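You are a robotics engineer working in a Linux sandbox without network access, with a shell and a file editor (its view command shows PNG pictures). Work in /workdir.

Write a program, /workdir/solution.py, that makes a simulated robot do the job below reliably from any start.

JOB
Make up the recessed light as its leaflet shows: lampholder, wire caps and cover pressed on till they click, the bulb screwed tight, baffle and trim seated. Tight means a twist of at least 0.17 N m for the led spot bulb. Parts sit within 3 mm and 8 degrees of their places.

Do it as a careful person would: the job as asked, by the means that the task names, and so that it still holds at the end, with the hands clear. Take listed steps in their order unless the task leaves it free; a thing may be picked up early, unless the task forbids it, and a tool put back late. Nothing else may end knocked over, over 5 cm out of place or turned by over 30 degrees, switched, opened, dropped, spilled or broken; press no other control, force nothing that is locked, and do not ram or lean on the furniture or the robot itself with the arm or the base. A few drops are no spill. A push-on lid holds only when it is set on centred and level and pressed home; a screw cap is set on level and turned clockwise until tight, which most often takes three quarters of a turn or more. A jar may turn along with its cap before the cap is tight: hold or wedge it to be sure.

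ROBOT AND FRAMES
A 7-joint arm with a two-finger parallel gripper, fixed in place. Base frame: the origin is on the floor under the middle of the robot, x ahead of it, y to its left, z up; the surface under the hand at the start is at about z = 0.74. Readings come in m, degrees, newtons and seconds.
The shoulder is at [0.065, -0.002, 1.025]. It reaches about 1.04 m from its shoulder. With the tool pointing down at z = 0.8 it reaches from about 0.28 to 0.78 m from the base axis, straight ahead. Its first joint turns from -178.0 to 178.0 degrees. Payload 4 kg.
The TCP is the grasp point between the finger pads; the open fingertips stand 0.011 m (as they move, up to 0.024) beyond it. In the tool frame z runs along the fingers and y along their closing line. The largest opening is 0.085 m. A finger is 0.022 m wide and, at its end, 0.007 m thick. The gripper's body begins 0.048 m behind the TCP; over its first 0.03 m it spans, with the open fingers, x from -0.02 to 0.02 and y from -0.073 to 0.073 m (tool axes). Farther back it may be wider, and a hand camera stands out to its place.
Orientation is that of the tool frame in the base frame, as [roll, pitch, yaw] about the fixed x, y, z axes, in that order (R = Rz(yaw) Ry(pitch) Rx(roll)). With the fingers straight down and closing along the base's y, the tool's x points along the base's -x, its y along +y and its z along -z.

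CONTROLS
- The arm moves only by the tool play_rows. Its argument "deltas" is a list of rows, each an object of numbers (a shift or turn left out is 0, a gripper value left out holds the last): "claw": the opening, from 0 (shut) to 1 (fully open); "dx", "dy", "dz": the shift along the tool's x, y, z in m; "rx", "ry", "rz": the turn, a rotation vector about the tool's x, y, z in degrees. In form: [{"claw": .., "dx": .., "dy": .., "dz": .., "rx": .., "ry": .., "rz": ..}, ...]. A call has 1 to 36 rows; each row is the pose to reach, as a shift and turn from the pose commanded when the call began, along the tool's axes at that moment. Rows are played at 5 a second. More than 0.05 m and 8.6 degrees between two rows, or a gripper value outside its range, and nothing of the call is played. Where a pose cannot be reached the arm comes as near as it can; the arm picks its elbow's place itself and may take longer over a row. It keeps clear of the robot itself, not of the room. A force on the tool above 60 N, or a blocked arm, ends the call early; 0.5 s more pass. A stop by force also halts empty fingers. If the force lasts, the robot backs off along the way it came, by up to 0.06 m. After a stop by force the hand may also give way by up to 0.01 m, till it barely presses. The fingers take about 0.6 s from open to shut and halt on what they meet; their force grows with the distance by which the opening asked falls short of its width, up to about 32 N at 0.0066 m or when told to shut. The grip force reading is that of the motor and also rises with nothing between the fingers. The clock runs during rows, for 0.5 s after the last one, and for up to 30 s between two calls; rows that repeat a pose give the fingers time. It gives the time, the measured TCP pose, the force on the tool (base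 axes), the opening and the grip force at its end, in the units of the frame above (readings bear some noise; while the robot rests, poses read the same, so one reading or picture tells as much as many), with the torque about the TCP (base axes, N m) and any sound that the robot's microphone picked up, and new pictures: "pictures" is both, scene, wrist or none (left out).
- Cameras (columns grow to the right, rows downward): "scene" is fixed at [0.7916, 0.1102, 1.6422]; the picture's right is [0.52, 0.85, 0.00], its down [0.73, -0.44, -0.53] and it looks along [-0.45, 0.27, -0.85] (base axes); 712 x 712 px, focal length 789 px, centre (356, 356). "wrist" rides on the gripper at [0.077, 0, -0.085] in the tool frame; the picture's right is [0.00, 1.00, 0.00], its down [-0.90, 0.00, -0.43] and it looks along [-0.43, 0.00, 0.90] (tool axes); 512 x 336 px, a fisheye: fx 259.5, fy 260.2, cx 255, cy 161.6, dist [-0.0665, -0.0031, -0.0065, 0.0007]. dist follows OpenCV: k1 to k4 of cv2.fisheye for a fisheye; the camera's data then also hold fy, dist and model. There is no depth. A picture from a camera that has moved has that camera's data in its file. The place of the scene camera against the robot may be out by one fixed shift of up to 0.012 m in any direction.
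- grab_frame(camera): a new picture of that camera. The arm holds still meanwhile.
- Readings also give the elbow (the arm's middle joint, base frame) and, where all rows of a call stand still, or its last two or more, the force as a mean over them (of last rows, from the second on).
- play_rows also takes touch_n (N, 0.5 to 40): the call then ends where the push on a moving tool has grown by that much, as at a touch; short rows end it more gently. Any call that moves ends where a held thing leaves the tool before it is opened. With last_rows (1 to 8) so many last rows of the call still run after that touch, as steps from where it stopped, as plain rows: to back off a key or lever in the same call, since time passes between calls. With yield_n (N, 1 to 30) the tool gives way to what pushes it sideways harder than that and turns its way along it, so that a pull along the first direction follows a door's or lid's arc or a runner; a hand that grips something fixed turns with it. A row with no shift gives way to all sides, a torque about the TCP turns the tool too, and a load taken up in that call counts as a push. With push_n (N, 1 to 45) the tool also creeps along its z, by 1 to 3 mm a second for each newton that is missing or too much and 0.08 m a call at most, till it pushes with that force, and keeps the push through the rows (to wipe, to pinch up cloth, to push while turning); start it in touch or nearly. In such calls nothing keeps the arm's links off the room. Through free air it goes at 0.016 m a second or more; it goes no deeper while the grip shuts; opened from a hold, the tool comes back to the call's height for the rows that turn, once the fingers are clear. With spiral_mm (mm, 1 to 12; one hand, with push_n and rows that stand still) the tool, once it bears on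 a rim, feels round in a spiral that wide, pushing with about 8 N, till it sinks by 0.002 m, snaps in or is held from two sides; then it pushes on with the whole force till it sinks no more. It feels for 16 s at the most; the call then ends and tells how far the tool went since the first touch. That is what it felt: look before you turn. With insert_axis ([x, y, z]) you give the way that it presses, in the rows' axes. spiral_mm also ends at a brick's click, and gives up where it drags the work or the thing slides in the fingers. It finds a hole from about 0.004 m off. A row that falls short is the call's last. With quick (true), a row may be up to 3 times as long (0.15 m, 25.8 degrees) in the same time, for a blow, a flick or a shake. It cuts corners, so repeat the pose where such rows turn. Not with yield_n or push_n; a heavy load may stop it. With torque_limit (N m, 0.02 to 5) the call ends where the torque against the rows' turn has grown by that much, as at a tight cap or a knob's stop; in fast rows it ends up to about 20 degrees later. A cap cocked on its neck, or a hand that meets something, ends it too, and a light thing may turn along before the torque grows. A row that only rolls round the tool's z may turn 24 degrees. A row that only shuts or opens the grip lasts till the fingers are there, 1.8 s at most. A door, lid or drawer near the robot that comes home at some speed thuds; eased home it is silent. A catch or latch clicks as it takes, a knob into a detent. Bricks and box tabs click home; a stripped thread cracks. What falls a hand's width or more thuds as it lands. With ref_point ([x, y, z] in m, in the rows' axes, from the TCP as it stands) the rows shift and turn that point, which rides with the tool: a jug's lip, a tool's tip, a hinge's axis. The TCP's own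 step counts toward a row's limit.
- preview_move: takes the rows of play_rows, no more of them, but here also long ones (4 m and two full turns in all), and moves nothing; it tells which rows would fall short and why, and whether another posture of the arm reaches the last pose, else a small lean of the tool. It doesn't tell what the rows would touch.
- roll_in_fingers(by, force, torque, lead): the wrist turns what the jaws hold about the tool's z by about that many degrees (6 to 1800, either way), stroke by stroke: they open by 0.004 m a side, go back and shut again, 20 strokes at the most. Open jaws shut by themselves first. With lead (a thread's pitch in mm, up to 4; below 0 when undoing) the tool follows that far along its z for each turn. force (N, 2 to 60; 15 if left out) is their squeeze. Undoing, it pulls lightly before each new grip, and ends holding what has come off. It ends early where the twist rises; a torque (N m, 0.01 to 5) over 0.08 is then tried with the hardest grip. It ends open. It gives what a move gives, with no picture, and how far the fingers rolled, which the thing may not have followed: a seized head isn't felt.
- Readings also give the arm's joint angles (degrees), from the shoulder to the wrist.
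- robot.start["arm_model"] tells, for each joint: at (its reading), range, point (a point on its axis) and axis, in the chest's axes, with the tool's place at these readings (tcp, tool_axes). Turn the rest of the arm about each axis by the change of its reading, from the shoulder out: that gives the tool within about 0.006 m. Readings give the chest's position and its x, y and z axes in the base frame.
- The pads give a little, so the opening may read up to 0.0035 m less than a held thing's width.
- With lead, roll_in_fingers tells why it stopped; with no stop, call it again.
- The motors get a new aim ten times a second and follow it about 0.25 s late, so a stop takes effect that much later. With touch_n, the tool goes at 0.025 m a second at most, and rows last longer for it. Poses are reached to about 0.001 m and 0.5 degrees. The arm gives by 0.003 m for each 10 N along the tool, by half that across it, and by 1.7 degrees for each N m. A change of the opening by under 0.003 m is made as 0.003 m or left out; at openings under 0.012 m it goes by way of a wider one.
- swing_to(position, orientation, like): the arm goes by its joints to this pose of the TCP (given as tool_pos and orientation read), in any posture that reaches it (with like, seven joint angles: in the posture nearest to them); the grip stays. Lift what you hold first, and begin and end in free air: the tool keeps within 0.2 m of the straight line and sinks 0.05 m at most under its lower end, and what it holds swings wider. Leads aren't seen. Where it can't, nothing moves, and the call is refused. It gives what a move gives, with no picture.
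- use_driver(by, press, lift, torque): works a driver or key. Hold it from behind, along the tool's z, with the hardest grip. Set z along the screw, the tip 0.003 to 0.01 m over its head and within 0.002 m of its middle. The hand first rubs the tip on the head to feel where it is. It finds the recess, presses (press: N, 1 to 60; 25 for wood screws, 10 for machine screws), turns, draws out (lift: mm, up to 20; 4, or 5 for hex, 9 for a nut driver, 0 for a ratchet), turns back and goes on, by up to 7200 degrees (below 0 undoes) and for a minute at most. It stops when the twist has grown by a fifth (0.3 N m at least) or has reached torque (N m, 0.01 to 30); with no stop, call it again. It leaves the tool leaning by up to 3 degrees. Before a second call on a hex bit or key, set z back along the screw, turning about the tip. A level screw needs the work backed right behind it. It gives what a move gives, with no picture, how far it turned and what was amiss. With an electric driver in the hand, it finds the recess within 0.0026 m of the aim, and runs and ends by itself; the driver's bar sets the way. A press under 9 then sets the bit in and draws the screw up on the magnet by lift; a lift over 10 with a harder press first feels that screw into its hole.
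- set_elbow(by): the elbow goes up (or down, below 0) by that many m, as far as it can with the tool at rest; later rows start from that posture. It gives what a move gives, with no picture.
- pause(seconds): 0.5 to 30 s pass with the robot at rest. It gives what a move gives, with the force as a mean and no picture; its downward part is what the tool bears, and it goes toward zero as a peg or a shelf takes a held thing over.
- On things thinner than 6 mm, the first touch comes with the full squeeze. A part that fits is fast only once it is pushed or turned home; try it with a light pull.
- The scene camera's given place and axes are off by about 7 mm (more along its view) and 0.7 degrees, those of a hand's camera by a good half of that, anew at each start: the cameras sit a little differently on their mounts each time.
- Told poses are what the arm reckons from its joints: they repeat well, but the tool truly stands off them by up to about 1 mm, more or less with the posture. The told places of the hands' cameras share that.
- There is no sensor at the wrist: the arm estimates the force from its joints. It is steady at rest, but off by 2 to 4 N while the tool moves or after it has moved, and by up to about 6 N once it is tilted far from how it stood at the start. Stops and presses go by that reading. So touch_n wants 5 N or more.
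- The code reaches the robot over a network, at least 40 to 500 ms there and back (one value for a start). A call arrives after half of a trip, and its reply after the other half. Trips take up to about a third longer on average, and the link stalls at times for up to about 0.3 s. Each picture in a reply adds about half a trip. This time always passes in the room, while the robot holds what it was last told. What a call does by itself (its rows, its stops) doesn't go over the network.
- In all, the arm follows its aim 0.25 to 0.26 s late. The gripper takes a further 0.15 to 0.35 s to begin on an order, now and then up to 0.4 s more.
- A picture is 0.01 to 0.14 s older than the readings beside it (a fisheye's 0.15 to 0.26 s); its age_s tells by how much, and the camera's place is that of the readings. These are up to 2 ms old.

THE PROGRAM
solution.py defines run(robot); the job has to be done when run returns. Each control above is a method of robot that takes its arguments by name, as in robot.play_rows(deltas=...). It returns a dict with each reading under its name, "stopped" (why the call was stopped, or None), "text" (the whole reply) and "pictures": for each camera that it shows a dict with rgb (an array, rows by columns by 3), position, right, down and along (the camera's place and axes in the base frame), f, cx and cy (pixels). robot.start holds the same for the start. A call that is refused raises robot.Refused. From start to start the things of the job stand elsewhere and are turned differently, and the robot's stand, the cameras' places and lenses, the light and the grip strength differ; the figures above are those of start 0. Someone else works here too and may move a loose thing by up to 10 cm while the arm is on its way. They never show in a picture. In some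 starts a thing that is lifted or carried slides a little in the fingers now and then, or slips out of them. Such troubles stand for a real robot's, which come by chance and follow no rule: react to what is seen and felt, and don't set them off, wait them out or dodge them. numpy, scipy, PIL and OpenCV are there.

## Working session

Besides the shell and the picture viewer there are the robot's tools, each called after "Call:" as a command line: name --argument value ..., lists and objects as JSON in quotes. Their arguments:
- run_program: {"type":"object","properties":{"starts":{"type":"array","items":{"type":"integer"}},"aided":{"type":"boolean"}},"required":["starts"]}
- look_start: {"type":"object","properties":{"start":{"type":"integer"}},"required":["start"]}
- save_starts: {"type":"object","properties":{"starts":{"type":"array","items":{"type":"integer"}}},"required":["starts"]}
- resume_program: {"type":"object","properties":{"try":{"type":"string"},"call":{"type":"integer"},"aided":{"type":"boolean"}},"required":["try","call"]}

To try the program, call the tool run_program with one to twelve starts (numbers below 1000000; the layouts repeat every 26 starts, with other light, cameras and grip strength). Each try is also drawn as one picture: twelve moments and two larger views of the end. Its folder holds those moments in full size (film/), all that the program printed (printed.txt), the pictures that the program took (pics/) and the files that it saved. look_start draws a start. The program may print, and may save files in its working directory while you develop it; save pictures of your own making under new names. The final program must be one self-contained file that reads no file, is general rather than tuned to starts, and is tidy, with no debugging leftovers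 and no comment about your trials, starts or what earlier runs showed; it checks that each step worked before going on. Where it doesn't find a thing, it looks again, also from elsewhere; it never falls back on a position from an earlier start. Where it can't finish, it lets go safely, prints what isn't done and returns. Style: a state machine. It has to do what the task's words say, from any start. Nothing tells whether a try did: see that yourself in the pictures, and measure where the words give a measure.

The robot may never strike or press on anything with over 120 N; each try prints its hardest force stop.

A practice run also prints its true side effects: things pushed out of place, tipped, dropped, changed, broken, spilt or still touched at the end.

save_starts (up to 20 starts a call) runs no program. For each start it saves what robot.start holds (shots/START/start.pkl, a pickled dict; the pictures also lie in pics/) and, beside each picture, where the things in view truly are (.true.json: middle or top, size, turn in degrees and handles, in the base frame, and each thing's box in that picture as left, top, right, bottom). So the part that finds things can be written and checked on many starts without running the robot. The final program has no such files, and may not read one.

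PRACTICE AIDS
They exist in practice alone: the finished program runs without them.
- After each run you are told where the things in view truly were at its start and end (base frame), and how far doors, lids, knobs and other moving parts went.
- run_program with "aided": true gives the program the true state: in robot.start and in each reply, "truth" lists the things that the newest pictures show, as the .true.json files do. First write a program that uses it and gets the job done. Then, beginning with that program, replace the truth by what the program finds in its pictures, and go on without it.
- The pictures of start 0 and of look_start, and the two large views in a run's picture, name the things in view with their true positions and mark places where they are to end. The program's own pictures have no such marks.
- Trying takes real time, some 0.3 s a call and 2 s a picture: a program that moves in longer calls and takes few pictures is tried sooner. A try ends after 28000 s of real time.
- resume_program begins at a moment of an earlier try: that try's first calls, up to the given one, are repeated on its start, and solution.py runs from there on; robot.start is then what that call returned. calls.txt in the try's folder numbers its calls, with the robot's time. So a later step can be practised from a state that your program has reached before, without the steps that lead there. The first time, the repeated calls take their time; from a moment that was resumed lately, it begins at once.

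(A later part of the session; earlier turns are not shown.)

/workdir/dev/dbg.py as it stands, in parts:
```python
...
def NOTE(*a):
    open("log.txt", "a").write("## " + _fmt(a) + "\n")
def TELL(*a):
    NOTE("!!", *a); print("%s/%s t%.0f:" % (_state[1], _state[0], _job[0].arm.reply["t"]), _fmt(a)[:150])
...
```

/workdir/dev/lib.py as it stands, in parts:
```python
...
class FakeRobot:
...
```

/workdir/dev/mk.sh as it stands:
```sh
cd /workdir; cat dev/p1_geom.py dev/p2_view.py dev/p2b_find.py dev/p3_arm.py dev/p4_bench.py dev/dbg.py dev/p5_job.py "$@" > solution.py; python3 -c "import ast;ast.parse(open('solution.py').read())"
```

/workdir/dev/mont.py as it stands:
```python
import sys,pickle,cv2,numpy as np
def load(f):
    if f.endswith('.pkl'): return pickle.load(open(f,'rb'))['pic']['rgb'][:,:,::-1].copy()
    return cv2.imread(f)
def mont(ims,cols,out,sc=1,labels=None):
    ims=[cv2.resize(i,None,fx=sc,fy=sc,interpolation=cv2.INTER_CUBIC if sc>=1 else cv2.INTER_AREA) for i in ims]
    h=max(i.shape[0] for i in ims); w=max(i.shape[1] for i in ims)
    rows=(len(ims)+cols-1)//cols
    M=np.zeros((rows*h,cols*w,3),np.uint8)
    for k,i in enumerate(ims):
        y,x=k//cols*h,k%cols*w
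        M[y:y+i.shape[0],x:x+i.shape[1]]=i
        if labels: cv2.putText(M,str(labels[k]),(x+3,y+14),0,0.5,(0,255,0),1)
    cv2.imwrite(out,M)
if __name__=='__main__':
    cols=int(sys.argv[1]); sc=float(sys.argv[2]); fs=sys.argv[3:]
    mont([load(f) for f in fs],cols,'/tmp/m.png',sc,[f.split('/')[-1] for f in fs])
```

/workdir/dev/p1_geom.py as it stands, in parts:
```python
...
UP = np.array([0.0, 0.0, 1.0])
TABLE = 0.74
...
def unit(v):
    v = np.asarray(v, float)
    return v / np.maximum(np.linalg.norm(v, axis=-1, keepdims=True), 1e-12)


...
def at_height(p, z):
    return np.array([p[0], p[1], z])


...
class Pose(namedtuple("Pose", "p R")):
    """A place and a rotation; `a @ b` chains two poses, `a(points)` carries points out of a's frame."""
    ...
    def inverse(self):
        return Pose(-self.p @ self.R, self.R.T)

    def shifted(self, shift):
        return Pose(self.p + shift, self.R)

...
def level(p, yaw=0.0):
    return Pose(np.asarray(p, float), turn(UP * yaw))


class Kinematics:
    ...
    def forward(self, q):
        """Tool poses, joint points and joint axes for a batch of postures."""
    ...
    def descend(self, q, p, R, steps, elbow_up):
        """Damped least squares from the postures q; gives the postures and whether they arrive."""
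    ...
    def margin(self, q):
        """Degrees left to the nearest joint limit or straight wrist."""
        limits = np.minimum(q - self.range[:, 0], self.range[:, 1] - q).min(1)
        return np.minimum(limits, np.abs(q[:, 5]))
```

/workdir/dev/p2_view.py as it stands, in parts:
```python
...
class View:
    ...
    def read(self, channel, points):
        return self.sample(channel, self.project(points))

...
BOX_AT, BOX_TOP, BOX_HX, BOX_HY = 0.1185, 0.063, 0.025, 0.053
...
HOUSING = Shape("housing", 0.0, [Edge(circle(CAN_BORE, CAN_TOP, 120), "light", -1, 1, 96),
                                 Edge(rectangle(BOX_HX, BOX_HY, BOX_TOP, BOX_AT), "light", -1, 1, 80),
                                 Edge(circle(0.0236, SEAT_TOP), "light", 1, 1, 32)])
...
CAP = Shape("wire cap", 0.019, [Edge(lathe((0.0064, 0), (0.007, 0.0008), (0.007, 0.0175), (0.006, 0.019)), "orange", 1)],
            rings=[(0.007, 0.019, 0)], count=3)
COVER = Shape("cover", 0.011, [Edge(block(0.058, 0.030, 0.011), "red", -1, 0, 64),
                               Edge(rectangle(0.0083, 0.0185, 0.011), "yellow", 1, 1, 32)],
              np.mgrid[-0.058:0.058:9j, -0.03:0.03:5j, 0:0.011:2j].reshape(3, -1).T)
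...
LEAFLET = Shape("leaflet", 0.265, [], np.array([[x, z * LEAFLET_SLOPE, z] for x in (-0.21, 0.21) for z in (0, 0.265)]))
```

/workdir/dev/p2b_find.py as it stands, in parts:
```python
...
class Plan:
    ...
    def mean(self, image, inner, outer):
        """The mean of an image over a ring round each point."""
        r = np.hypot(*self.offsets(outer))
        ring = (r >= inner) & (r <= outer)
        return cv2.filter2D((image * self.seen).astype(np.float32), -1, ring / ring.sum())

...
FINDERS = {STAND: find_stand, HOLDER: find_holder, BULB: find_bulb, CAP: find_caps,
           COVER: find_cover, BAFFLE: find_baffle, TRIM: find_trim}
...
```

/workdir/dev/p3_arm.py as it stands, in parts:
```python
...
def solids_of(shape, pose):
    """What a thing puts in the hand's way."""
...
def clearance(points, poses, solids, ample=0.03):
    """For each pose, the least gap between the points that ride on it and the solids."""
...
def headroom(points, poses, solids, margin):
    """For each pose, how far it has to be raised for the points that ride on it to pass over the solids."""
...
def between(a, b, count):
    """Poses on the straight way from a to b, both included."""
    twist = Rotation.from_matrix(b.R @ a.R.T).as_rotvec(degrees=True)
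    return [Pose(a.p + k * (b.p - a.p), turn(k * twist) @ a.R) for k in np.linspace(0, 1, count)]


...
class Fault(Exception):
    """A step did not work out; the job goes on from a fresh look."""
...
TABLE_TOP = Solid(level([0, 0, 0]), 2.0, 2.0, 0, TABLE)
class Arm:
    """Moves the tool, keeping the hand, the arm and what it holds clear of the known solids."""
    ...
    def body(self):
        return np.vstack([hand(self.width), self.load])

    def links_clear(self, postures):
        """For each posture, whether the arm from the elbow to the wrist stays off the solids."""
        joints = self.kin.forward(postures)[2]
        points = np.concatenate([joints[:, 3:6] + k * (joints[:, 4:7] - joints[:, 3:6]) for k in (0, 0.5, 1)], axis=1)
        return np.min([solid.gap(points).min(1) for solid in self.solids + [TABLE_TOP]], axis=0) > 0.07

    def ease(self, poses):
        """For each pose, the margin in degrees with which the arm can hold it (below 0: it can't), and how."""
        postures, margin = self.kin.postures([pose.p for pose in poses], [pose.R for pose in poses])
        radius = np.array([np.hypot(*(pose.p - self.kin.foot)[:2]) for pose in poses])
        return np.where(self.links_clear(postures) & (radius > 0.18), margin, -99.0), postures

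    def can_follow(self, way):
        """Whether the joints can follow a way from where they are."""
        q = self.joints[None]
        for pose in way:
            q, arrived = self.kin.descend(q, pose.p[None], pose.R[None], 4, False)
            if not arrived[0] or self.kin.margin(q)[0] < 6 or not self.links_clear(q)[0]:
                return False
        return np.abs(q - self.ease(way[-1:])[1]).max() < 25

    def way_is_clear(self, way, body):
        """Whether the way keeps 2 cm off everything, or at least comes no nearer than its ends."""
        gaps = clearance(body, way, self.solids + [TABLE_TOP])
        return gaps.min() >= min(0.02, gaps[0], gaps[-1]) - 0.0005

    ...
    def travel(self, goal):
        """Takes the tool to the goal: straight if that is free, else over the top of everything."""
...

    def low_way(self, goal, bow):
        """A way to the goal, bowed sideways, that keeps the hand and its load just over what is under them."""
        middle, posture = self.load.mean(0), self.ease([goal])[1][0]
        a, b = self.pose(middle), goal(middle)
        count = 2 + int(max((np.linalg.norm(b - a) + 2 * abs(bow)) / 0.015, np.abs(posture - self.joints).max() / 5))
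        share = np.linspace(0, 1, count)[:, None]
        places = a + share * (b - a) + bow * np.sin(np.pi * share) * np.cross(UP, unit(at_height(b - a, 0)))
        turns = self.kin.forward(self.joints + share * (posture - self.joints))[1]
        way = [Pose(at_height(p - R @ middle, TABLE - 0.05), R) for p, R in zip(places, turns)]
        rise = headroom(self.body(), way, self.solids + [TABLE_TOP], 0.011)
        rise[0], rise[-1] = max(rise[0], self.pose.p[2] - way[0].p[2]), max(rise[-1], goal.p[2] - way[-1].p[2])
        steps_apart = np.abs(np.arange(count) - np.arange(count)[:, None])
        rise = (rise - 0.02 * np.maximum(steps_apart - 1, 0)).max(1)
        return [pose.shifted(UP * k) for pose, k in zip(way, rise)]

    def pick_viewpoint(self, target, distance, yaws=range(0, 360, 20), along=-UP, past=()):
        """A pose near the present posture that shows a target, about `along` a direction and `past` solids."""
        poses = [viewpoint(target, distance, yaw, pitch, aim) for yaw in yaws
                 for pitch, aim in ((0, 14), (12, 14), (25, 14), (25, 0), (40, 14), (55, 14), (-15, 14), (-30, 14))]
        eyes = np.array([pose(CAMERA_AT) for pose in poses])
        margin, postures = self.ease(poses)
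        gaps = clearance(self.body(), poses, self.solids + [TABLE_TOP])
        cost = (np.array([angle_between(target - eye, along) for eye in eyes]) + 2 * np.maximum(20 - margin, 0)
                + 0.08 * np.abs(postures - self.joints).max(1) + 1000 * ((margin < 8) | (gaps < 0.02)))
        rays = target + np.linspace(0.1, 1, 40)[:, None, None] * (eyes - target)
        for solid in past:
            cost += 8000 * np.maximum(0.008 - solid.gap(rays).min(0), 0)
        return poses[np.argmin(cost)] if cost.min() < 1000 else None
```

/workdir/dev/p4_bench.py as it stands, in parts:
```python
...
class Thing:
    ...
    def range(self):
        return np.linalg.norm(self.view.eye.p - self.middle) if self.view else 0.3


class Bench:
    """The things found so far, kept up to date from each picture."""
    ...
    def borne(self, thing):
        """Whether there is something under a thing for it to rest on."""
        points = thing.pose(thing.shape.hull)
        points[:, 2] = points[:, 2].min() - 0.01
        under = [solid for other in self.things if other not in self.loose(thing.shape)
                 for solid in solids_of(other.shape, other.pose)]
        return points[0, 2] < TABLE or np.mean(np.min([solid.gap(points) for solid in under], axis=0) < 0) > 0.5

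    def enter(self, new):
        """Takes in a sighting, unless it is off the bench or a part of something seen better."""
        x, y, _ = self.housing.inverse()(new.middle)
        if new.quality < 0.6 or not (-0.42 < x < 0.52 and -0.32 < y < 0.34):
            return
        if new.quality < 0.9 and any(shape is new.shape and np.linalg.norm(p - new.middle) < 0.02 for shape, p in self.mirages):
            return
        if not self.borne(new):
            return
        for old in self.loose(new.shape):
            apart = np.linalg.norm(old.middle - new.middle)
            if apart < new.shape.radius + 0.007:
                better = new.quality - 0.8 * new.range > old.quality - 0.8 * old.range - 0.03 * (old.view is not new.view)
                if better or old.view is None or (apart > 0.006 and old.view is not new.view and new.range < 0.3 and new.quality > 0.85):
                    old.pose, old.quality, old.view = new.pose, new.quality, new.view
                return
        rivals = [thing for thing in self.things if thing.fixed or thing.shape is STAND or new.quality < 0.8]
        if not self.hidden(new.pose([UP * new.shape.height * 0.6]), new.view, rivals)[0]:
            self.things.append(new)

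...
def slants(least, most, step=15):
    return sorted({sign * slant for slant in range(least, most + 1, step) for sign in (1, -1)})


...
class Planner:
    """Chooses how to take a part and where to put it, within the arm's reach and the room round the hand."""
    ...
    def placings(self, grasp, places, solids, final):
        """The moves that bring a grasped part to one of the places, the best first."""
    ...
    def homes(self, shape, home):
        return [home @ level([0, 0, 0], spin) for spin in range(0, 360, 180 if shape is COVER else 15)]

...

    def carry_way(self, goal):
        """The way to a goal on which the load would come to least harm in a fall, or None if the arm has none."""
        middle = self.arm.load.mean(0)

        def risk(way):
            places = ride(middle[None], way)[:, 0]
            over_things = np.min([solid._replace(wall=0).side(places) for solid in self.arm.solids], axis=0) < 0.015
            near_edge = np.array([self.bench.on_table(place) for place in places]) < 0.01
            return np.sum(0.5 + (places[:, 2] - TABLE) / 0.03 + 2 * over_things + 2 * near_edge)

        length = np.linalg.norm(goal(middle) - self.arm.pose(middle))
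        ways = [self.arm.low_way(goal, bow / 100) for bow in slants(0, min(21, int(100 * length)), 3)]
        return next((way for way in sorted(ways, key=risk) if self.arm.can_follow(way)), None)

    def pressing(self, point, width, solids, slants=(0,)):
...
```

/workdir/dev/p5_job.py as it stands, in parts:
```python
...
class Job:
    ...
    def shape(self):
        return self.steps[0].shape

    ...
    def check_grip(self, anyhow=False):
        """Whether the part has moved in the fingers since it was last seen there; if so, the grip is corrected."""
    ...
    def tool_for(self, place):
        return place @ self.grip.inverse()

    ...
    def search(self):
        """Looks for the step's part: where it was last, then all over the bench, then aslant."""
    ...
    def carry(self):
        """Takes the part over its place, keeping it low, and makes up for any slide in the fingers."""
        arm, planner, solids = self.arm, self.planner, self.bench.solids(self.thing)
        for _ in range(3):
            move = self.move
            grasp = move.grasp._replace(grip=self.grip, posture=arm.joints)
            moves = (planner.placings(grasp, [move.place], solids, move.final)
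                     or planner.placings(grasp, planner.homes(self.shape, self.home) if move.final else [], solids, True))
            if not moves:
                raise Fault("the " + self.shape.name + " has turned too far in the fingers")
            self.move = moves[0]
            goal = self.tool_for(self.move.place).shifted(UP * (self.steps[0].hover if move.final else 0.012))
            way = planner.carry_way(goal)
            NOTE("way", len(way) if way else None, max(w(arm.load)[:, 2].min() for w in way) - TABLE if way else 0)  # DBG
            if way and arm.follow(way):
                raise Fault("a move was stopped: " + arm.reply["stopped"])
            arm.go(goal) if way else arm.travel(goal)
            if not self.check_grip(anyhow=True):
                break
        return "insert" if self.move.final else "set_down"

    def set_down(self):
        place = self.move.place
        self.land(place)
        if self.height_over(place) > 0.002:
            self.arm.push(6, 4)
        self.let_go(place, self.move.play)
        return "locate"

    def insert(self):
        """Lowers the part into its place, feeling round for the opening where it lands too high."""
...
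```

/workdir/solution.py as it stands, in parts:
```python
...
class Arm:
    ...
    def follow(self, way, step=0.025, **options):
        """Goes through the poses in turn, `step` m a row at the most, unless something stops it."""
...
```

```bash
cd /workdir; sed -n 792,806p runs/024_start2/log.txt | sed 's/| torque: \[[^]]*\]//' | cut -c1-200; cat > dev/way.py <<'E'
import sys; sys.path.insert(0,'/workdir/dev')
from lib import *
import re
SH={s.name:s for s in list(FINDERS)+[HOUSING,LEAFLET]}
def cases(pat):
  for d in sorted(glob.glob('/workdir/runs/'+pat)):
    L=open(d+'/log.txt').read().split('\n')
    for i,l in enumerate(L):
        if l.startswith('## way'):
            f=[x.split()[2] for x in L[:i] if x.startswith('## pic')][-1]; x=pickle.load(open(d+'/'+f,'rb'))
            q=np.array([[float(a) for a in re.search(r'q: \[([^\]]*)',y)[1].split()] for y in L[:i] if y.startswith('t:')][-1])
            nx=[y.split()[2] for y in L[i:] if y.startswith('## pic')][0]; y=pickle.load(open(d+'/'+nx,'rb'))
            if y['grip'] is None: continue
            a=Arm(FakeRobot(int(d.split('start')[1])%26 if os.path.exists(f"/workdir/shots/{int(d.split('start')[1])%26}") else 0)); a.pose=Pose(x['p'],x['R']); a.joints=q; a.width=x['width']
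            sh=[s for s in FINDERS if s.name.split()[-1]==f.split('_')[1]][0]
            a.load=Pose(*x['grip'])(sh.hull)
            a.solids=[s for n,p,R,fx in x['things'] if np.linalg.norm(p-x['thing'][0])>1e-6 for s in solids_of(SH[n],Pose(p,R))]
            yield d,f,l,a,Pose(y['p'],y['R'])
if __name__=='__main__':
  np.set_printoptions(precision=0)
  for d,f,l,a,goal in cases(sys.argv[1]):
    if 'None' not in l: continue
    way=a.low_way(goal,0); q=a.joints[None]; why='end'
    for k,pose in enumerate(way):
        q,arr=a.kin.descend(q,pose.p[None],pose.R[None],4,False)
        if not arr[0]: why='arr'; break
        if a.kin.margin(q)[0]<6: why='margin'; break
        if not a.links_clear(q)[0]: why='links'; break
    print(d[-7:],f[:9],why,k,len(way),a.joints,'>',a.ease([goal])[1][0],'at',q[0])
E
python3 dev/way.py '024*'
```

```text
t: 1203.4 | p: [0.4458 0.3348 0.8881] | o: [-179.8 -10.0 73.3] | force: [-0.8 -0.9 0.2]  | width: 0.0852 | q: [36.2 31.2 -1.4 96.4 -7.5 44.6 41.0]
t: 1205.1 | p: [0.4451 0.3351 0.8079] | o: [179.8 -10.0 73.4] | force: [-0.2 -1.3 1.0]  | width: 0.0852 | q: [35.7 38.8 -2.6 101.2 -7.7 32.0 42.0]
## pic v111_cover_pick.pkl
## pre q 0.8646 [ 0.0103 -0.1411  0.    ] true-est [-0.1 -0.  -0.5] tilt 0/0.0 dyaw 91
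t: 1206.8 | p: [0.4458 0.3352 0.8083] | o: [179.8 -10.0 73.7] | force: [-1.0 -1.2 0.1]  | width: 0.0764 | q: [35.6 38.8 -2.7 101.0 -7.6 32.2 42.3]
t: 1209.6 | p: [0.4452 0.3344 0.7635] | o: [179.8 -10.0 73.7] | force: [0.3 -1.3 0.8]  | width: 0.0764 | q: [35.0 43.8 -3.5 102.5 -7.6 25.8 42.9]
t: 1211.9 | p: [0.4454 0.3346 0.7638] | o: [179.8 -10.0 73.2] | force: [-1.0 -0.1 2.9]  | width: 0.06 | q: [35.2 43.7 -3.3 102.5 -7.8 25.8 42.5]
## pic v112_cover_pick.pkl
## grip q 0.8118 moved [-0.     -0.6854 -0.9561] 0.0000 true-est [-0.3  0.9  0.5] tilt 0/0.2 dyaw 90
==== cover carry
## way 12 0.0755
t: 1217.1 | p: [0.4241 0.4116 0.8713] | o: [175.1 -10.5 43.7] | force: [0.6 -4.9 4.8]  | width: 0.0536 | q: [63.3 36.5 17.9 92.0 -6.7 43.1 -1.9] | stopped in row 15: the held thing left the tool
## !! FAULT a move was stopped: stopped in row 15: the held thing left the tool; the commanded pose is now the measured one
==== cover recover
t: 1218.4 | p: [0.4218 0.4138 0.8985] | o: [175.9 -10.6 43.9] | force: [-0.3 -1.7 0.0]  | width: 0.0528 | q: [62.8 34.1 17.5 90.3 -6.5 46.8 -1.5]
start12 v016_bulb margin 0 33 [  0.  51. -33. 118. -55.  14. 175.] > [ 66.  31.   0. 116. 102.  25.  49.] at [  2.  45. -30. 118. -54.  19. 171.]
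start12 v034_cap_ margin 4 17 [  38.   75.   -0.   43.   39.   87. -129.] > [ -2.  77.   0.  36. -37.  93. -52.] at [  28.   88.   -8.    1.   29.  115. -100.]
start12 v039_cap_ end 17 18 [  8.  59. -20.  67.  20.  57. -30.] > [41. 44.  0. 82.  0. 53.  4.] at [ 24.  48. -32.  81.  27.  59. -16.]
start12 v051_cap_ end 26 27 [ 13.  67.   0.  64. -24.  89. 155.] > [ 62.  51.   0. 109.  62.  52.  26.] at [ 90.  59.  44. 110.  16.  30.  65.]
start12 v056_cap_ end 14 15 [ 21.  43. -14. 104.  16.  34. -45.] > [41. 52.  0. 65. -0. 63.  4.] at [ 30.  55. -27.  64.  23.  66. -11.]
start12 v079_cove end 14 15 [ 35.  70.  19.  40. -19.  72.  74.] > [41. 48.  0. 73. -0. 59.  4.] at [ 57.  49.  31.  73. -25.  65.  21.]
_start2 v025_cap_ end 28 29 [ 86.  46.   7. 123. 100.  30.  17.] > [ 24.  65.   0.  74. -34.  84. 153.] at [ 10.  69. -28.  74. -12.  78. 136.]
_start2 v042_cap_ end 29 30 [  60.   53.    9.  105.   99.   30. -150.] > [ 15.  67.   0.  60. -45.  73. -54.] at [ -1.  74. -41.  59.  -5.  64. -75.]
_start2 v075_cap_ margin 10 20 [  6.  69.  -3.  66. -45.  76. 136.] > [49. 71.  0. 45. 28. 91. 44.] at [ 31.  80.  16.  18. -23. 112.  88.]
_start2 v117_cove end 11 12 [ 27.  47. -21.  99.  24.  38. -32.] > [51. 48.  0. 73. -0. 59. -6.] at [ 37.  50. -28.  72.  23.  64. -22.]
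_start3 v025_cap_ end 23 24 [  80.   54.    5.  103.   56.   51. -149.] > [ 21.  59.   0.  83. -41.  70. -35.] at [  2.  65. -36.  82.  -9.  60. -59.]
_start3 v042_cap_ end 24 25 [  3.  53.  -7. 107. -64.  44. 149.] > [64. 54.  0. 97. 55. 57. 34.] at [88. 60. 40. 98. 15. 41. 65.]
_start3 v048_cap_ end 14 15 [ 26.  46. -16.  96.  18.  40. -51.] > [46. 60.  0. 49. -0. 72. -1.] at [ 37.  62. -27.  47.  25.  75. -12.]
_start3 v054_cap_ end 21 22 [30. 58.  0. 68.  1. 39. -6.] > [  39.   58.    0.   65.   17.   60. -108.] at [ 52.  60.  30.  66. -13.  60. -89.]
_start6 v061_cap_ end 34 35 [  0.  60.  -3.  84. -26.  75. 154.] > [ 15.  65.   0.  66. -11.  93. -12.] at [ 33.  70.  40.  67. -37. 103.   9.]
_start6 v085_cap_ end 37 38 [  69.   65.   -0.   68.   21.   87. -158.] > [75. 56.  0. 90. 32. 72. 24.] at [ 51.  64. -43.  89.  57.  94.   4.]
```

```bash
cd /workdir; python3 - <<'E'
import pickle,glob,numpy as np
np.set_printoptions(precision=3,suppress=True)
for n in (44,45,46,93,94,95,96):
    f=glob.glob(f'runs/024_start2/v{n:03d}_*')[0]; x=pickle.load(open(f,'rb'))
    print(f[16:],[(p,R[2,2].round(1),fx) for nm,p,R,fx in x['things'] if 'cap' in nm],'T',[(t['centre'],t['tilt']) for t in x['truth'] if 'cap' in t['name']])
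E
```

```text
v044_cap_carry.pkl [(array([0.568, 0.374, 0.747]), np.float64(0.0), False), (array([0.4 , 0.43, 0.78]), np.float64(1.0), True), (array([0.426, 0.205, 0.747]), np.float64(0.0), False)] T [([0.4, 0.431, 0.79], 0), ([0.417, 0.21, 0.747], 90), ([0.555, 0.381, 0.759], 42)]
v045_cap_locate.pkl [(array([0.559, 0.375, 0.74 ]), np.float64(1.0), False), (array([0.4 , 0.43, 0.78]), np.float64(1.0), True), (array([0.426, 0.205, 0.747]), np.float64(0.0), False)] T [([0.4, 0.431, 0.79], 0), ([0.417, 0.21, 0.747], 90), ([0.549, 0.387, 0.747], 90)]
v046_cap_locate.pkl [(array([0.4 , 0.43, 0.78]), np.float64(1.0), True), (array([0.426, 0.205, 0.747]), np.float64(0.0), False), (array([0.555, 0.379, 0.747]), np.float64(0.0), False)] T [([0.4, 0.431, 0.79], 0), ([0.417, 0.21, 0.747], 90), ([0.549, 0.387, 0.747], 90)]
v093_cap_carry.pkl [(array([0.4 , 0.43, 0.78]), np.float64(1.0), True), (array([0.447, 0.477, 0.78 ]), np.float64(1.0), True), (array([0.551, 0.38 , 0.747]), np.float64(0.0), False)] T [([0.4, 0.431, 0.79], 0), ([0.446, 0.477, 0.79], 0), ([0.559, 0.375, 0.761], 0)]
v094_cap_locate.pkl [(array([0.4 , 0.43, 0.78]), np.float64(1.0), True), (array([0.447, 0.477, 0.78 ]), np.float64(1.0), True), (array([0.559, 0.375, 0.74 ]), np.float64(1.0), False)] T [([0.4, 0.431, 0.79], 0), ([0.446, 0.477, 0.79], 0), ([0.559, 0.375, 0.749], 0)]
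v095_cap_search.pkl [(array([0.4 , 0.43, 0.78]), np.float64(1.0), True), (array([0.447, 0.477, 0.78 ]), np.float64(1.0), True)] T [([0.4, 0.431, 0.79], 0), ([0.446, 0.477, 0.79], 0), ([0.559, 0.375, 0.749], 0)]
v096_cap_locate.pkl [(array([0.4 , 0.43, 0.78]), np.float64(1.0), True), (array([0.447, 0.477, 0.78 ]), np.float64(1.0), True), (array([0.558, 0.375, 0.74 ]), np.float64(1.0), False)] T [([0.4, 0.431, 0.79], 0), ([0.446, 0.477, 0.79], 0), ([0.559, 0.375, 0.749], 0)]
```

```bash
cd /workdir; grep "## move" runs/024_start2/log.txt | tail -4 | head -2 | cut -c1-200; python3 - <<'E'
import sys; sys.path.insert(0,'/workdir/dev')
from way import *
np.set_printoptions(precision=3)
d='/workdir/runs/024_start2'; x=pickle.load(open(d+'/v112_cover_pick.pkl','rb'))
a=Arm(FakeRobot(2)); a.pose=Pose(x['p'],x['R']); a.joints=np.array([35.2,43.7,-3.3,102.5,-7.8,25.8,42.5]); a.width=0.06
g=Pose(*x['grip']); a.load=g(COVER.hull); H=Pose(*x['H'])
a.solids=[s for n,p,R,fx in x['things'] if np.linalg.norm(p-x['thing'][0])>1e-6 for s in solids_of(SH[n],Pose(p,R))]
for yaw in (90,270):
  goal=(H@level([BOX_AT,0,0.0535+0.022],yaw))@g.inverse()
  way=a.low_way(goal,0)
  print(yaw,len(way))
  if len(way)<15:
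    for w in way: print(w.p,Rotation.from_matrix(w.R).as_euler('xyz',degrees=True).round(0),round(w(a.load)[:,2].min()-TABLE,3),clearance(a.body(),[w],a.solids))
E
```

```text
## move True 28.4039 19.0000 tool [0.4455 0.335  0.7634] [ 0.0494  0.1665 -0.9848] w 0.0600 0.0080 0.0050 to [0.4234 0.4535 0.7935] [0. 0. 1.]
## move True 18.0407 0.0000 tool [0.426  0.3069 0.7618] [ 0.  0. -1.] w 0.0600 0.0080 0.0050 to [0.4234 0.4535 0.7935] [0. 0. 1.]
90 12
[0.445 0.335 0.838] [180. -10.  73.] 0.074 [0.012]
[0.441 0.343 0.838] [180. -10.  71.] 0.074 [0.011]
[0.437 0.351 0.838] [-180.  -10.   68.] 0.074 [0.011]
[0.433 0.36  0.839] [-180.  -10.   66.] 0.074 [0.011]
[0.429 0.368 0.839] [-180.   -9.   63.] 0.074 [0.011]
[0.424 0.377 0.839] [-180.   -9.   61.] 0.074 [0.011]
[0.42  0.385 0.839] [-180.   -9.   58.] 0.074 [0.011]
[0.416 0.394 0.839] [-180.   -9.   56.] 0.074 [0.011]
[0.412 0.403 0.839] [-180.   -9.   53.] 0.074 [0.011]
[0.408 0.412 0.839] [-180.  -10.   50.] 0.074 [0.011]
[0.403 0.421 0.839] [-180.  -10.   48.] 0.075 [0.012]
[0.399 0.429 0.839] [180. -10.  45.] 0.075 [0.013]
270 28
```

```bash
cd /workdir; grep -n " 121[0-9]\.[0-9] s" runs/024_start2/calls.txt; python3 - <<'E'
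import sys; sys.path.insert(0,'/workdir/dev')
from way import *
d='/workdir/runs/024_start2'; x=pickle.load(open(d+'/v112_cover_pick.pkl','rb'))
a=Arm(FakeRobot(2)); a.pose=Pose(x['p'],x['R']); a.joints=np.array([35.2,43.7,-3.3,102.5,-7.8,25.8,42.5]); a.width=0.06
g=Pose(*x['grip']); a.load=g(COVER.hull); H=Pose(*x['H'])
a.solids=[s for n,p,R,fx in x['things'] if np.linalg.norm(p-x['thing'][0])>1e-6 for s in solids_of(SH[n],Pose(p,R))]
way=a.low_way((H@level([BOX_AT,0,0.0535+0.022],90))@g.inverse(),0)
class R:
    def play_rows(s,deltas): s.d=deltas; raise KeyError
a.robot=R()
try: a.follow(way)
except KeyError: pass
rows=[{k:round(v,5) for k,v in r.items()} for r in a.robot.d]
for r in rows: print(list(r.values()))
open('/workdir/solution.py','w').write(f'''
ROWS={rows}
def run(robot):
    r=robot.play_rows(deltas=ROWS)
    print(r["t"],r["tool_pos"],r["orientation"],r["joint angles"],r["grip_width"],r["force"],r["stopped"])
''')
E
```

```text
496:496 1211.9 s play_rows
497:497 1212.2 s grab_frame
498:498 1217.1 s play_rows
499:499 1218.4 s play_rows
500:500 1219.5 s play_rows
[0.0043, 7e-05, -0.02437, -0.0028, 0.00381, 0.02038]
[0.00859, 0.00015, -0.04875, -0.0056, 0.00762, 0.04075]
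[0.01289, 0.00022, -0.07312, -0.0084, 0.01143, 0.06113]
[0.01959, -0.00621, -0.07217, -0.25143, -0.15591, 2.48548]
[0.02634, -0.01267, -0.0712, -0.53646, -0.30681, 4.92676]
[0.03315, -0.01914, -0.07025, -0.86289, -0.4358, 7.38592]
[0.03999, -0.02563, -0.06918, -1.22951, -0.53741, 9.86388]
[0.04688, -0.03213, -0.06804, -1.63459, -0.60624, 12.36155]
[0.05383, -0.03865, -0.06688, -2.07583, -0.63699, 14.87982]
[0.06082, -0.04518, -0.06567, -2.5504, -0.62455, 17.41952]
[0.06787, -0.05171, -0.06444, -3.05495, -0.56399, 19.98149]
[0.07496, -0.05824, -0.06309, -3.58563, -0.45066, 22.56652]
[0.08222, -0.06477, -0.06239, -4.13808, -0.28018, 25.17537]
[0.08944, -0.0713, -0.06114, -4.70751, -0.04854, 27.80877]
[0.08944, -0.0713, -0.06114, -4.70751, -0.04854, 27.80877]
```

Call:
resume_program --try "024_start2" --call 497 --aided true

```text
start 2: the program ran to its end; ended at 1217 s after 1 calls; force stops 0; side effects: cl cover is still touched; picture: runs/025_start2/film.png
truly, at the start (base frame, m): light baffle middle [0.149, 0.545, 0.758], turned 163.0 degrees; light trim ring middle [0.272, 0.752, 0.749], turned 129.0 degrees; porcelain lampholder middle [0.253, 0.456, 0.759], turned -54.0 degrees; led spot bulb middle [0.612, 0.337, 0.76], turned 72.0 degrees; push-on wire cap middle [0.31, 0.417, 0.747], turned -164.0 degrees; push-on wire cap middle [0.417, 0.21, 0.747], turned -22.0 degrees; push-on wire cap middle [0.543, 0.416, 0.747], turned 139.0 degrees; splice cover middle [0.456, 0.367, 0.745], turned 163.0 degrees
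truly, at the end (base frame, m): light baffle middle [0.149, 0.545, 0.758], turned 163.0 degrees; light trim ring middle [0.272, 0.752, 0.749], turned 129.0 degrees; porcelain lampholder middle [0.34, 0.537, 0.781], turned -43.0 degrees; led spot bulb middle [0.34, 0.537, 0.812], turned -62.0 degrees; push-on wire cap middle [0.4, 0.431, 0.79], turned 24.0 degrees; push-on wire cap middle [0.446, 0.477, 0.79], turned 158.0 degrees; push-on wire cap middle [0.423, 0.454, 0.79], turned 158.0 degrees; splice cover middle [0.44, 0.408, 0.826], turned 137.0 degrees; recessed light leaflet middle [0.592, 0.737, 0.873], turned -47.0 degrees
1216.8 [0.422, 0.4135, 0.8721] [175.2, -11.0, 43.7] [63.5, 36.2, 17.7, 92.4, -6.4, 42.4, -2.4] 0.0544 [0.7, -6.0, 4.9] stopped in row 15: the held thing left the tool; the commanded pose is now the measured one
```

```bash
cd /workdir; python3 - <<'E'
s=open('solution.py').read()
s=s[:s.index('def run')]+'''def run(robot):
    print(robot.preview_move(deltas=ROWS)["text"][:600])
    r=robot.play_rows(deltas=ROWS[:11])
    print(r["text"][:700])
'''
open('solution.py','w').write(s)
E
```

```text
(no output)
```

Call:
resume_program --try "024_start2" --call 497

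```text
start 2: the program ran to its end; ended at 1216 s after 2 calls; force stops 0; side effects: cl cover is still touched; picture: runs/026_start2/film.png
truly, at the start (base frame, m): light baffle middle [0.149, 0.545, 0.758], turned 163.0 degrees; light trim ring middle [0.272, 0.752, 0.749], turned 129.0 degrees; porcelain lampholder middle [0.253, 0.456, 0.759], turned -54.0 degrees; led spot bulb middle [0.612, 0.337, 0.76], turned 72.0 degrees; push-on wire cap middle [0.31, 0.417, 0.747], turned -164.0 degrees; push-on wire cap middle [0.417, 0.21, 0.747], turned -22.0 degrees; push-on wire cap middle [0.543, 0.416, 0.747], turned 139.0 degrees; splice cover middle [0.456, 0.367, 0.745], turned 163.0 degrees
truly, at the end (base frame, m): light baffle middle [0.149, 0.545, 0.758], turned 163.0 degrees; light trim ring middle [0.272, 0.752, 0.749], turned 129.0 degrees; porcelain lampholder middle [0.34, 0.537, 0.781], turned -43.0 degrees; led spot bulb middle [0.34, 0.537, 0.812], turned -62.0 degrees; push-on wire cap middle [0.4, 0.431, 0.79], turned 24.0 degrees; push-on wire cap middle [0.446, 0.477, 0.79], turned 158.0 degrees; push-on wire cap middle [0.423, 0.454, 0.79], turned 158.0 degrees; splice cover middle [0.445, 0.394, 0.807], turned 140.0 degrees; recessed light leaflet middle [0.592, 0.737, 0.873], turned -47.0 degrees
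every row is in reach
t: 1216.0
tool_pos: [0.4271, 0.3812, 0.8432]
orientation: [177.8, -8.7, 51.2]
force: [11.7, -33.5, 8.7]
torque: [-0.24, -0.91, -0.47]
grip_width: 0.0616
grip_force: 32.4
joint angles: [54.3, 36.8, 11.4, 96.4, -8.6, 38.8, 11.7]
elbow: [0.212, 0.202, 1.361]
joints allow a turn about the tool's z of: [230.0, -220.0]
chest position: [0.0, -0.0008, 1.0249]
chest axes: [[1.0, 0.0, -0.0002], [0.0, 1.0, 0.0009], [0.0002, -0.0009, 1.0]]
```

View /workdir/runs/025_start2/film.png

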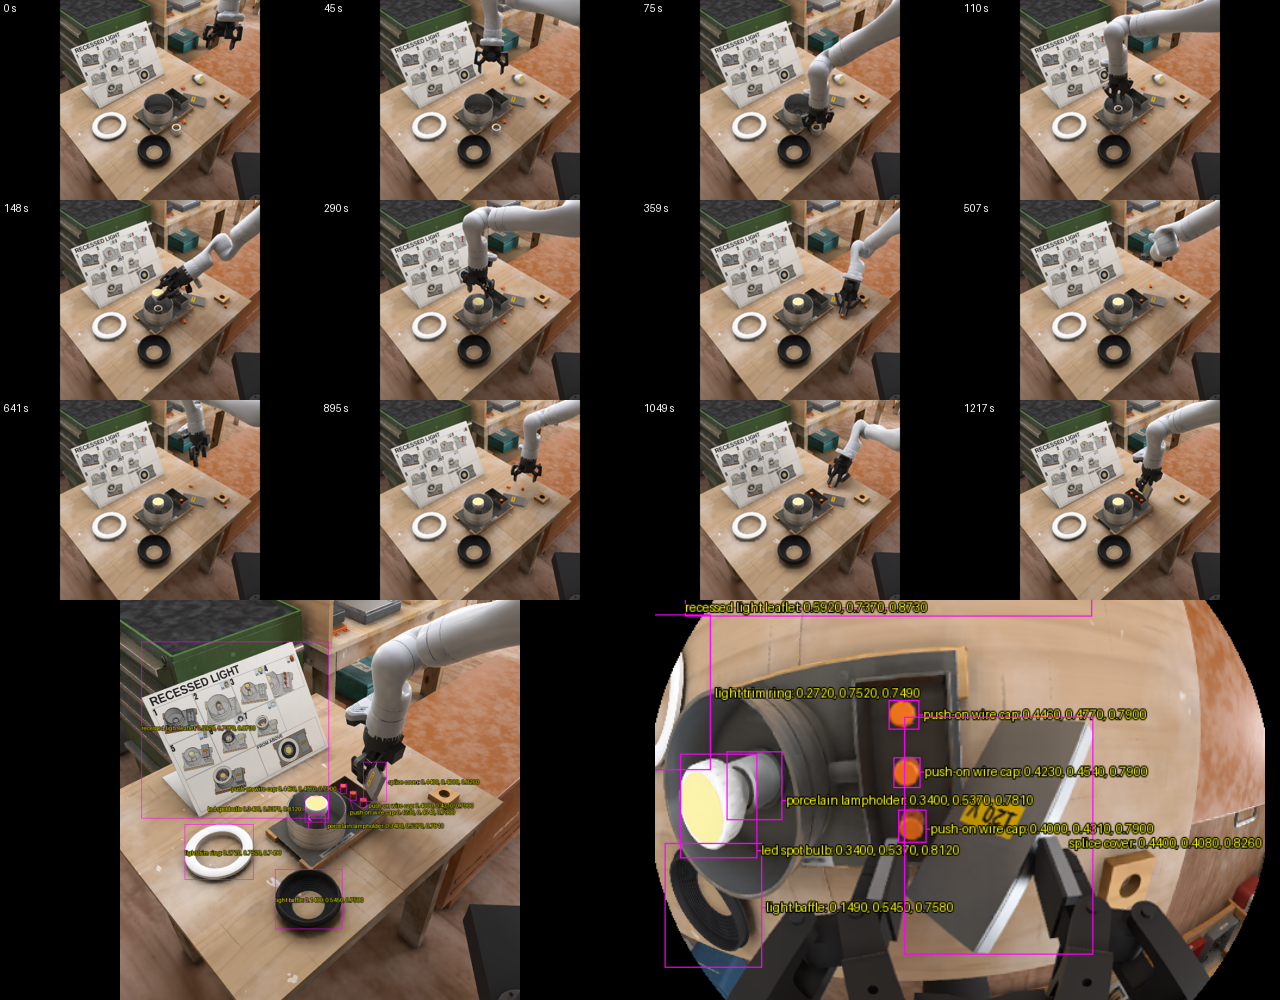

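```bash
cd /workdir; python3 - <<'E'
p='dev/p3_arm.py'; s=open(p).read()
old=s[s.index('    def can_follow('):s.index('    def way_is_clear(')]
new='''    def can_follow(self, way):
        """Whether the joints can follow a way from where they are, off their limits and without a jump."""
        margin, postures = self.ease([self.pose] + way)
        same_wrist = abs(postures[0, 6] - self.joints[6]) < 90 and postures[0, 5] * self.joints[5] > 0
        return same_wrist and margin[2:].min() > 5 and np.abs(np.diff(postures, axis=0)).max() < 40

'''
s=s.replace(old,new)
old=s[s.index('    def low_way('):s.index('    def pick_viewpoint(')]
new='''    def low_ways(self, goal, margin):
        """Ways to the goal that keep the hand and its load a margin over what is under them.

        They bow to either side, and turn the tool the shortest way round or as the joints would."""
        middle, (first, last) = self.load.mean(0), self.ease([self.pose, goal])[1]
        a, b = self.pose(middle), goal(middle)
        length, aside = np.linalg.norm(b - a), np.cross(UP, unit(at_height(b - a, 0)))
        for bow in [bow for bow in np.linspace(-0.2, 0.2, 11) if abs(bow) < length + 0.001]:
            count = 2 + int(max((length + 2 * abs(bow)) / 0.015, np.abs(last - first).max() / 5))
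            share = np.linspace(0, 1, count)[:, None]
            places = a + share * (b - a) + bow * np.sin(np.pi * share) * aside
            for turns in ([pose.R for pose in between(self.pose, goal, count)],
                          self.kin.forward(first + share * (last - first))[1]):
                way = [Pose(at_height(p - R @ middle, TABLE - 0.05), R) for p, R in zip(places, turns)]
                rise = headroom(self.body(), way, self.solids + [TABLE_TOP], margin)
                rise[[0, -1]] = np.maximum(rise[[0, -1]], np.array([self.pose.p[2], goal.p[2]]) - way[0].p[2])
                steps_apart = np.abs(np.arange(count) - np.arange(count)[:, None])
                rise = (rise - 0.02 * np.maximum(steps_apart - 1, 0)).max(1)
                yield [pose.shifted(UP * k) for pose, k in zip(way, rise)]

'''
s=s.replace(old,new)
open(p,'w').write(s)

p='dev/p4_bench.py'; s=open(p).read()
s=s.replace("def carry_way(self, goal):","def carry_way(self, goal, margin):")
s=s.replace('''        length = np.linalg.norm(goal(middle) - self.arm.pose(middle))
        ways = [self.arm.low_way(goal, bow / 100) for bow in slants(0, min(21, int(100 * length)), 3)]
        return next((way for way in sorted(ways, key=risk) if self.arm.can_follow(way)), None)
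''','''        return next(filter(self.arm.can_follow, sorted(self.arm.low_ways(goal, margin), key=risk)), None)
''')
s=s.replace('''        if new.quality < 0.9 and any(shape is new.shape and np.linalg.norm(p - new.middle) < 0.02 for shape, p in self.mirages):
            return
        if not self.borne(new):
            return
''','''        doubted = any(shape is new.shape and np.linalg.norm(p - new.middle) < 0.02 for shape, p in self.mirages)
        if (doubted and new.quality < 0.9 and new.range > 0.24) or not self.borne(new):
            return
''')
open(p,'w').write(s)

p='dev/p5_job.py'; s=open(p).read()
old=s[s.index('        for _ in range(3):\n            move = self.move'):s.index('    def set_down(')]
new='''        margin = 0.011
        for _ in range(6):
            move = self.move
            grasp = move.grasp._replace(grip=self.grip, posture=arm.joints)
            moves = (planner.placings(grasp, [move.place], solids, move.final)
                     or planner.placings(grasp, planner.homes(self.shape, self.home) if move.final else [], solids, True))
            if not moves:
                raise Fault("the " + self.shape.name + " has turned too far in the fingers")
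            self.move = moves[0]
            goal = self.tool_for(self.move.place).shifted(UP * (self.steps[0].hover if move.final else 0.012))
            way = planner.carry_way(goal, margin)
            NOTE("way", len(way) if way else None, max(w(arm.load)[:, 2].min() for w in way) - TABLE if way else 0)  # DBG
            stopped = arm.follow(way + [goal], touch_n=10) if way else None
            if not stopped:
                arm.travel(goal)
            slid = self.check_grip(anyhow=self.shape is not CAP)
            if stopped: TELL("carry stopped", stopped[:50], slid)  # DBG
            if not stopped and not slid:
                return "insert" if self.move.final else "set_down"
            margin += 0.015 * (not slid)
        raise Fault("the " + self.shape.name + " could not be brought to its place")

'''
s=s.replace(old,new)
s=s.replace("            self.check_grip(anyhow=True)\n            grasp","            self.check_grip(anyhow=self.shape is not CAP)\n            grasp")
open(p,'w').write(s)
p='dev/way.py'; s=open(p).read()
s=s[:s.index("if __name__")]+'''if __name__=='__main__':
  np.set_printoptions(precision=0)
  for d,f,l,a,goal in cases(sys.argv[1]):
    x=pickle.load(open(d+'/'+f,'rb')); B=Bench(Pose(*x['H']),Pose(*x['H'])); B.table_marks=[B.housing([x,y,0]) for x in (-.25,.38) for y in (-.19,.2)]
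    t=time.time(); w=Planner(a,B).carry_way(goal,0.011)
    print(d[-7:],f[:9],l[7:],'->',(len(w),round(max(k(a.load)[:,2].min() for k in w)-TABLE,3)) if w else (None,a.joints,a.ease([a.pose,goal])[1]),'%.1fs'%(time.time()-t)) if 'None' in l or not w else 0
'''
open(p,'w').write(s)
E
sh dev/mk.sh; python3 dev/way.py '024*'
```

```text
start12 v016_bulb None 0 -> (None, array([  0.,  51., -33., 118., -55.,  14., 175.]), array([[ 23.,  45.,   0., 119.,  99., -36.,  15.],
       [ 66.,  31.,   0., 116., 102.,  25.,  49.]])) 0.4s
start12 v034_cap_ None 0 -> (17, np.float64(0.013)) 0.0s
start12 v039_cap_ None 0 -> (18, np.float64(0.074)) 0.4s
start12 v051_cap_ None 0 -> (27, np.float64(0.012)) 0.0s
start12 v056_cap_ None 0 -> (25, np.float64(0.074)) 0.3s
start12 v079_cove None 0 -> (14, np.float64(0.093)) 0.3s
_start2 v025_cap_ None 0 -> (28, np.float64(0.012)) 0.2s
_start2 v042_cap_ None 0 -> (31, np.float64(0.012)) 0.0s
_start2 v075_cap_ None 0 -> (20, np.float64(0.013)) 0.0s
_start2 v117_cove None 0 -> (12, np.float64(0.093)) 0.3s
_start3 v025_cap_ None 0 -> (25, np.float64(0.013)) 0.0s
_start3 v042_cap_ None 0 -> (26, np.float64(0.013)) 0.0s
_start3 v048_cap_ None 0 -> (26, np.float64(0.074)) 0.4s
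_start3 v054_cap_ None 0 -> (22, np.float64(0.012)) 0.1s
_start6 v061_cap_ None 0 -> (35, np.float64(0.012)) 0.1s
_start6 v085_cap_ None 0 -> (38, np.float64(0.033)) 0.2s
```

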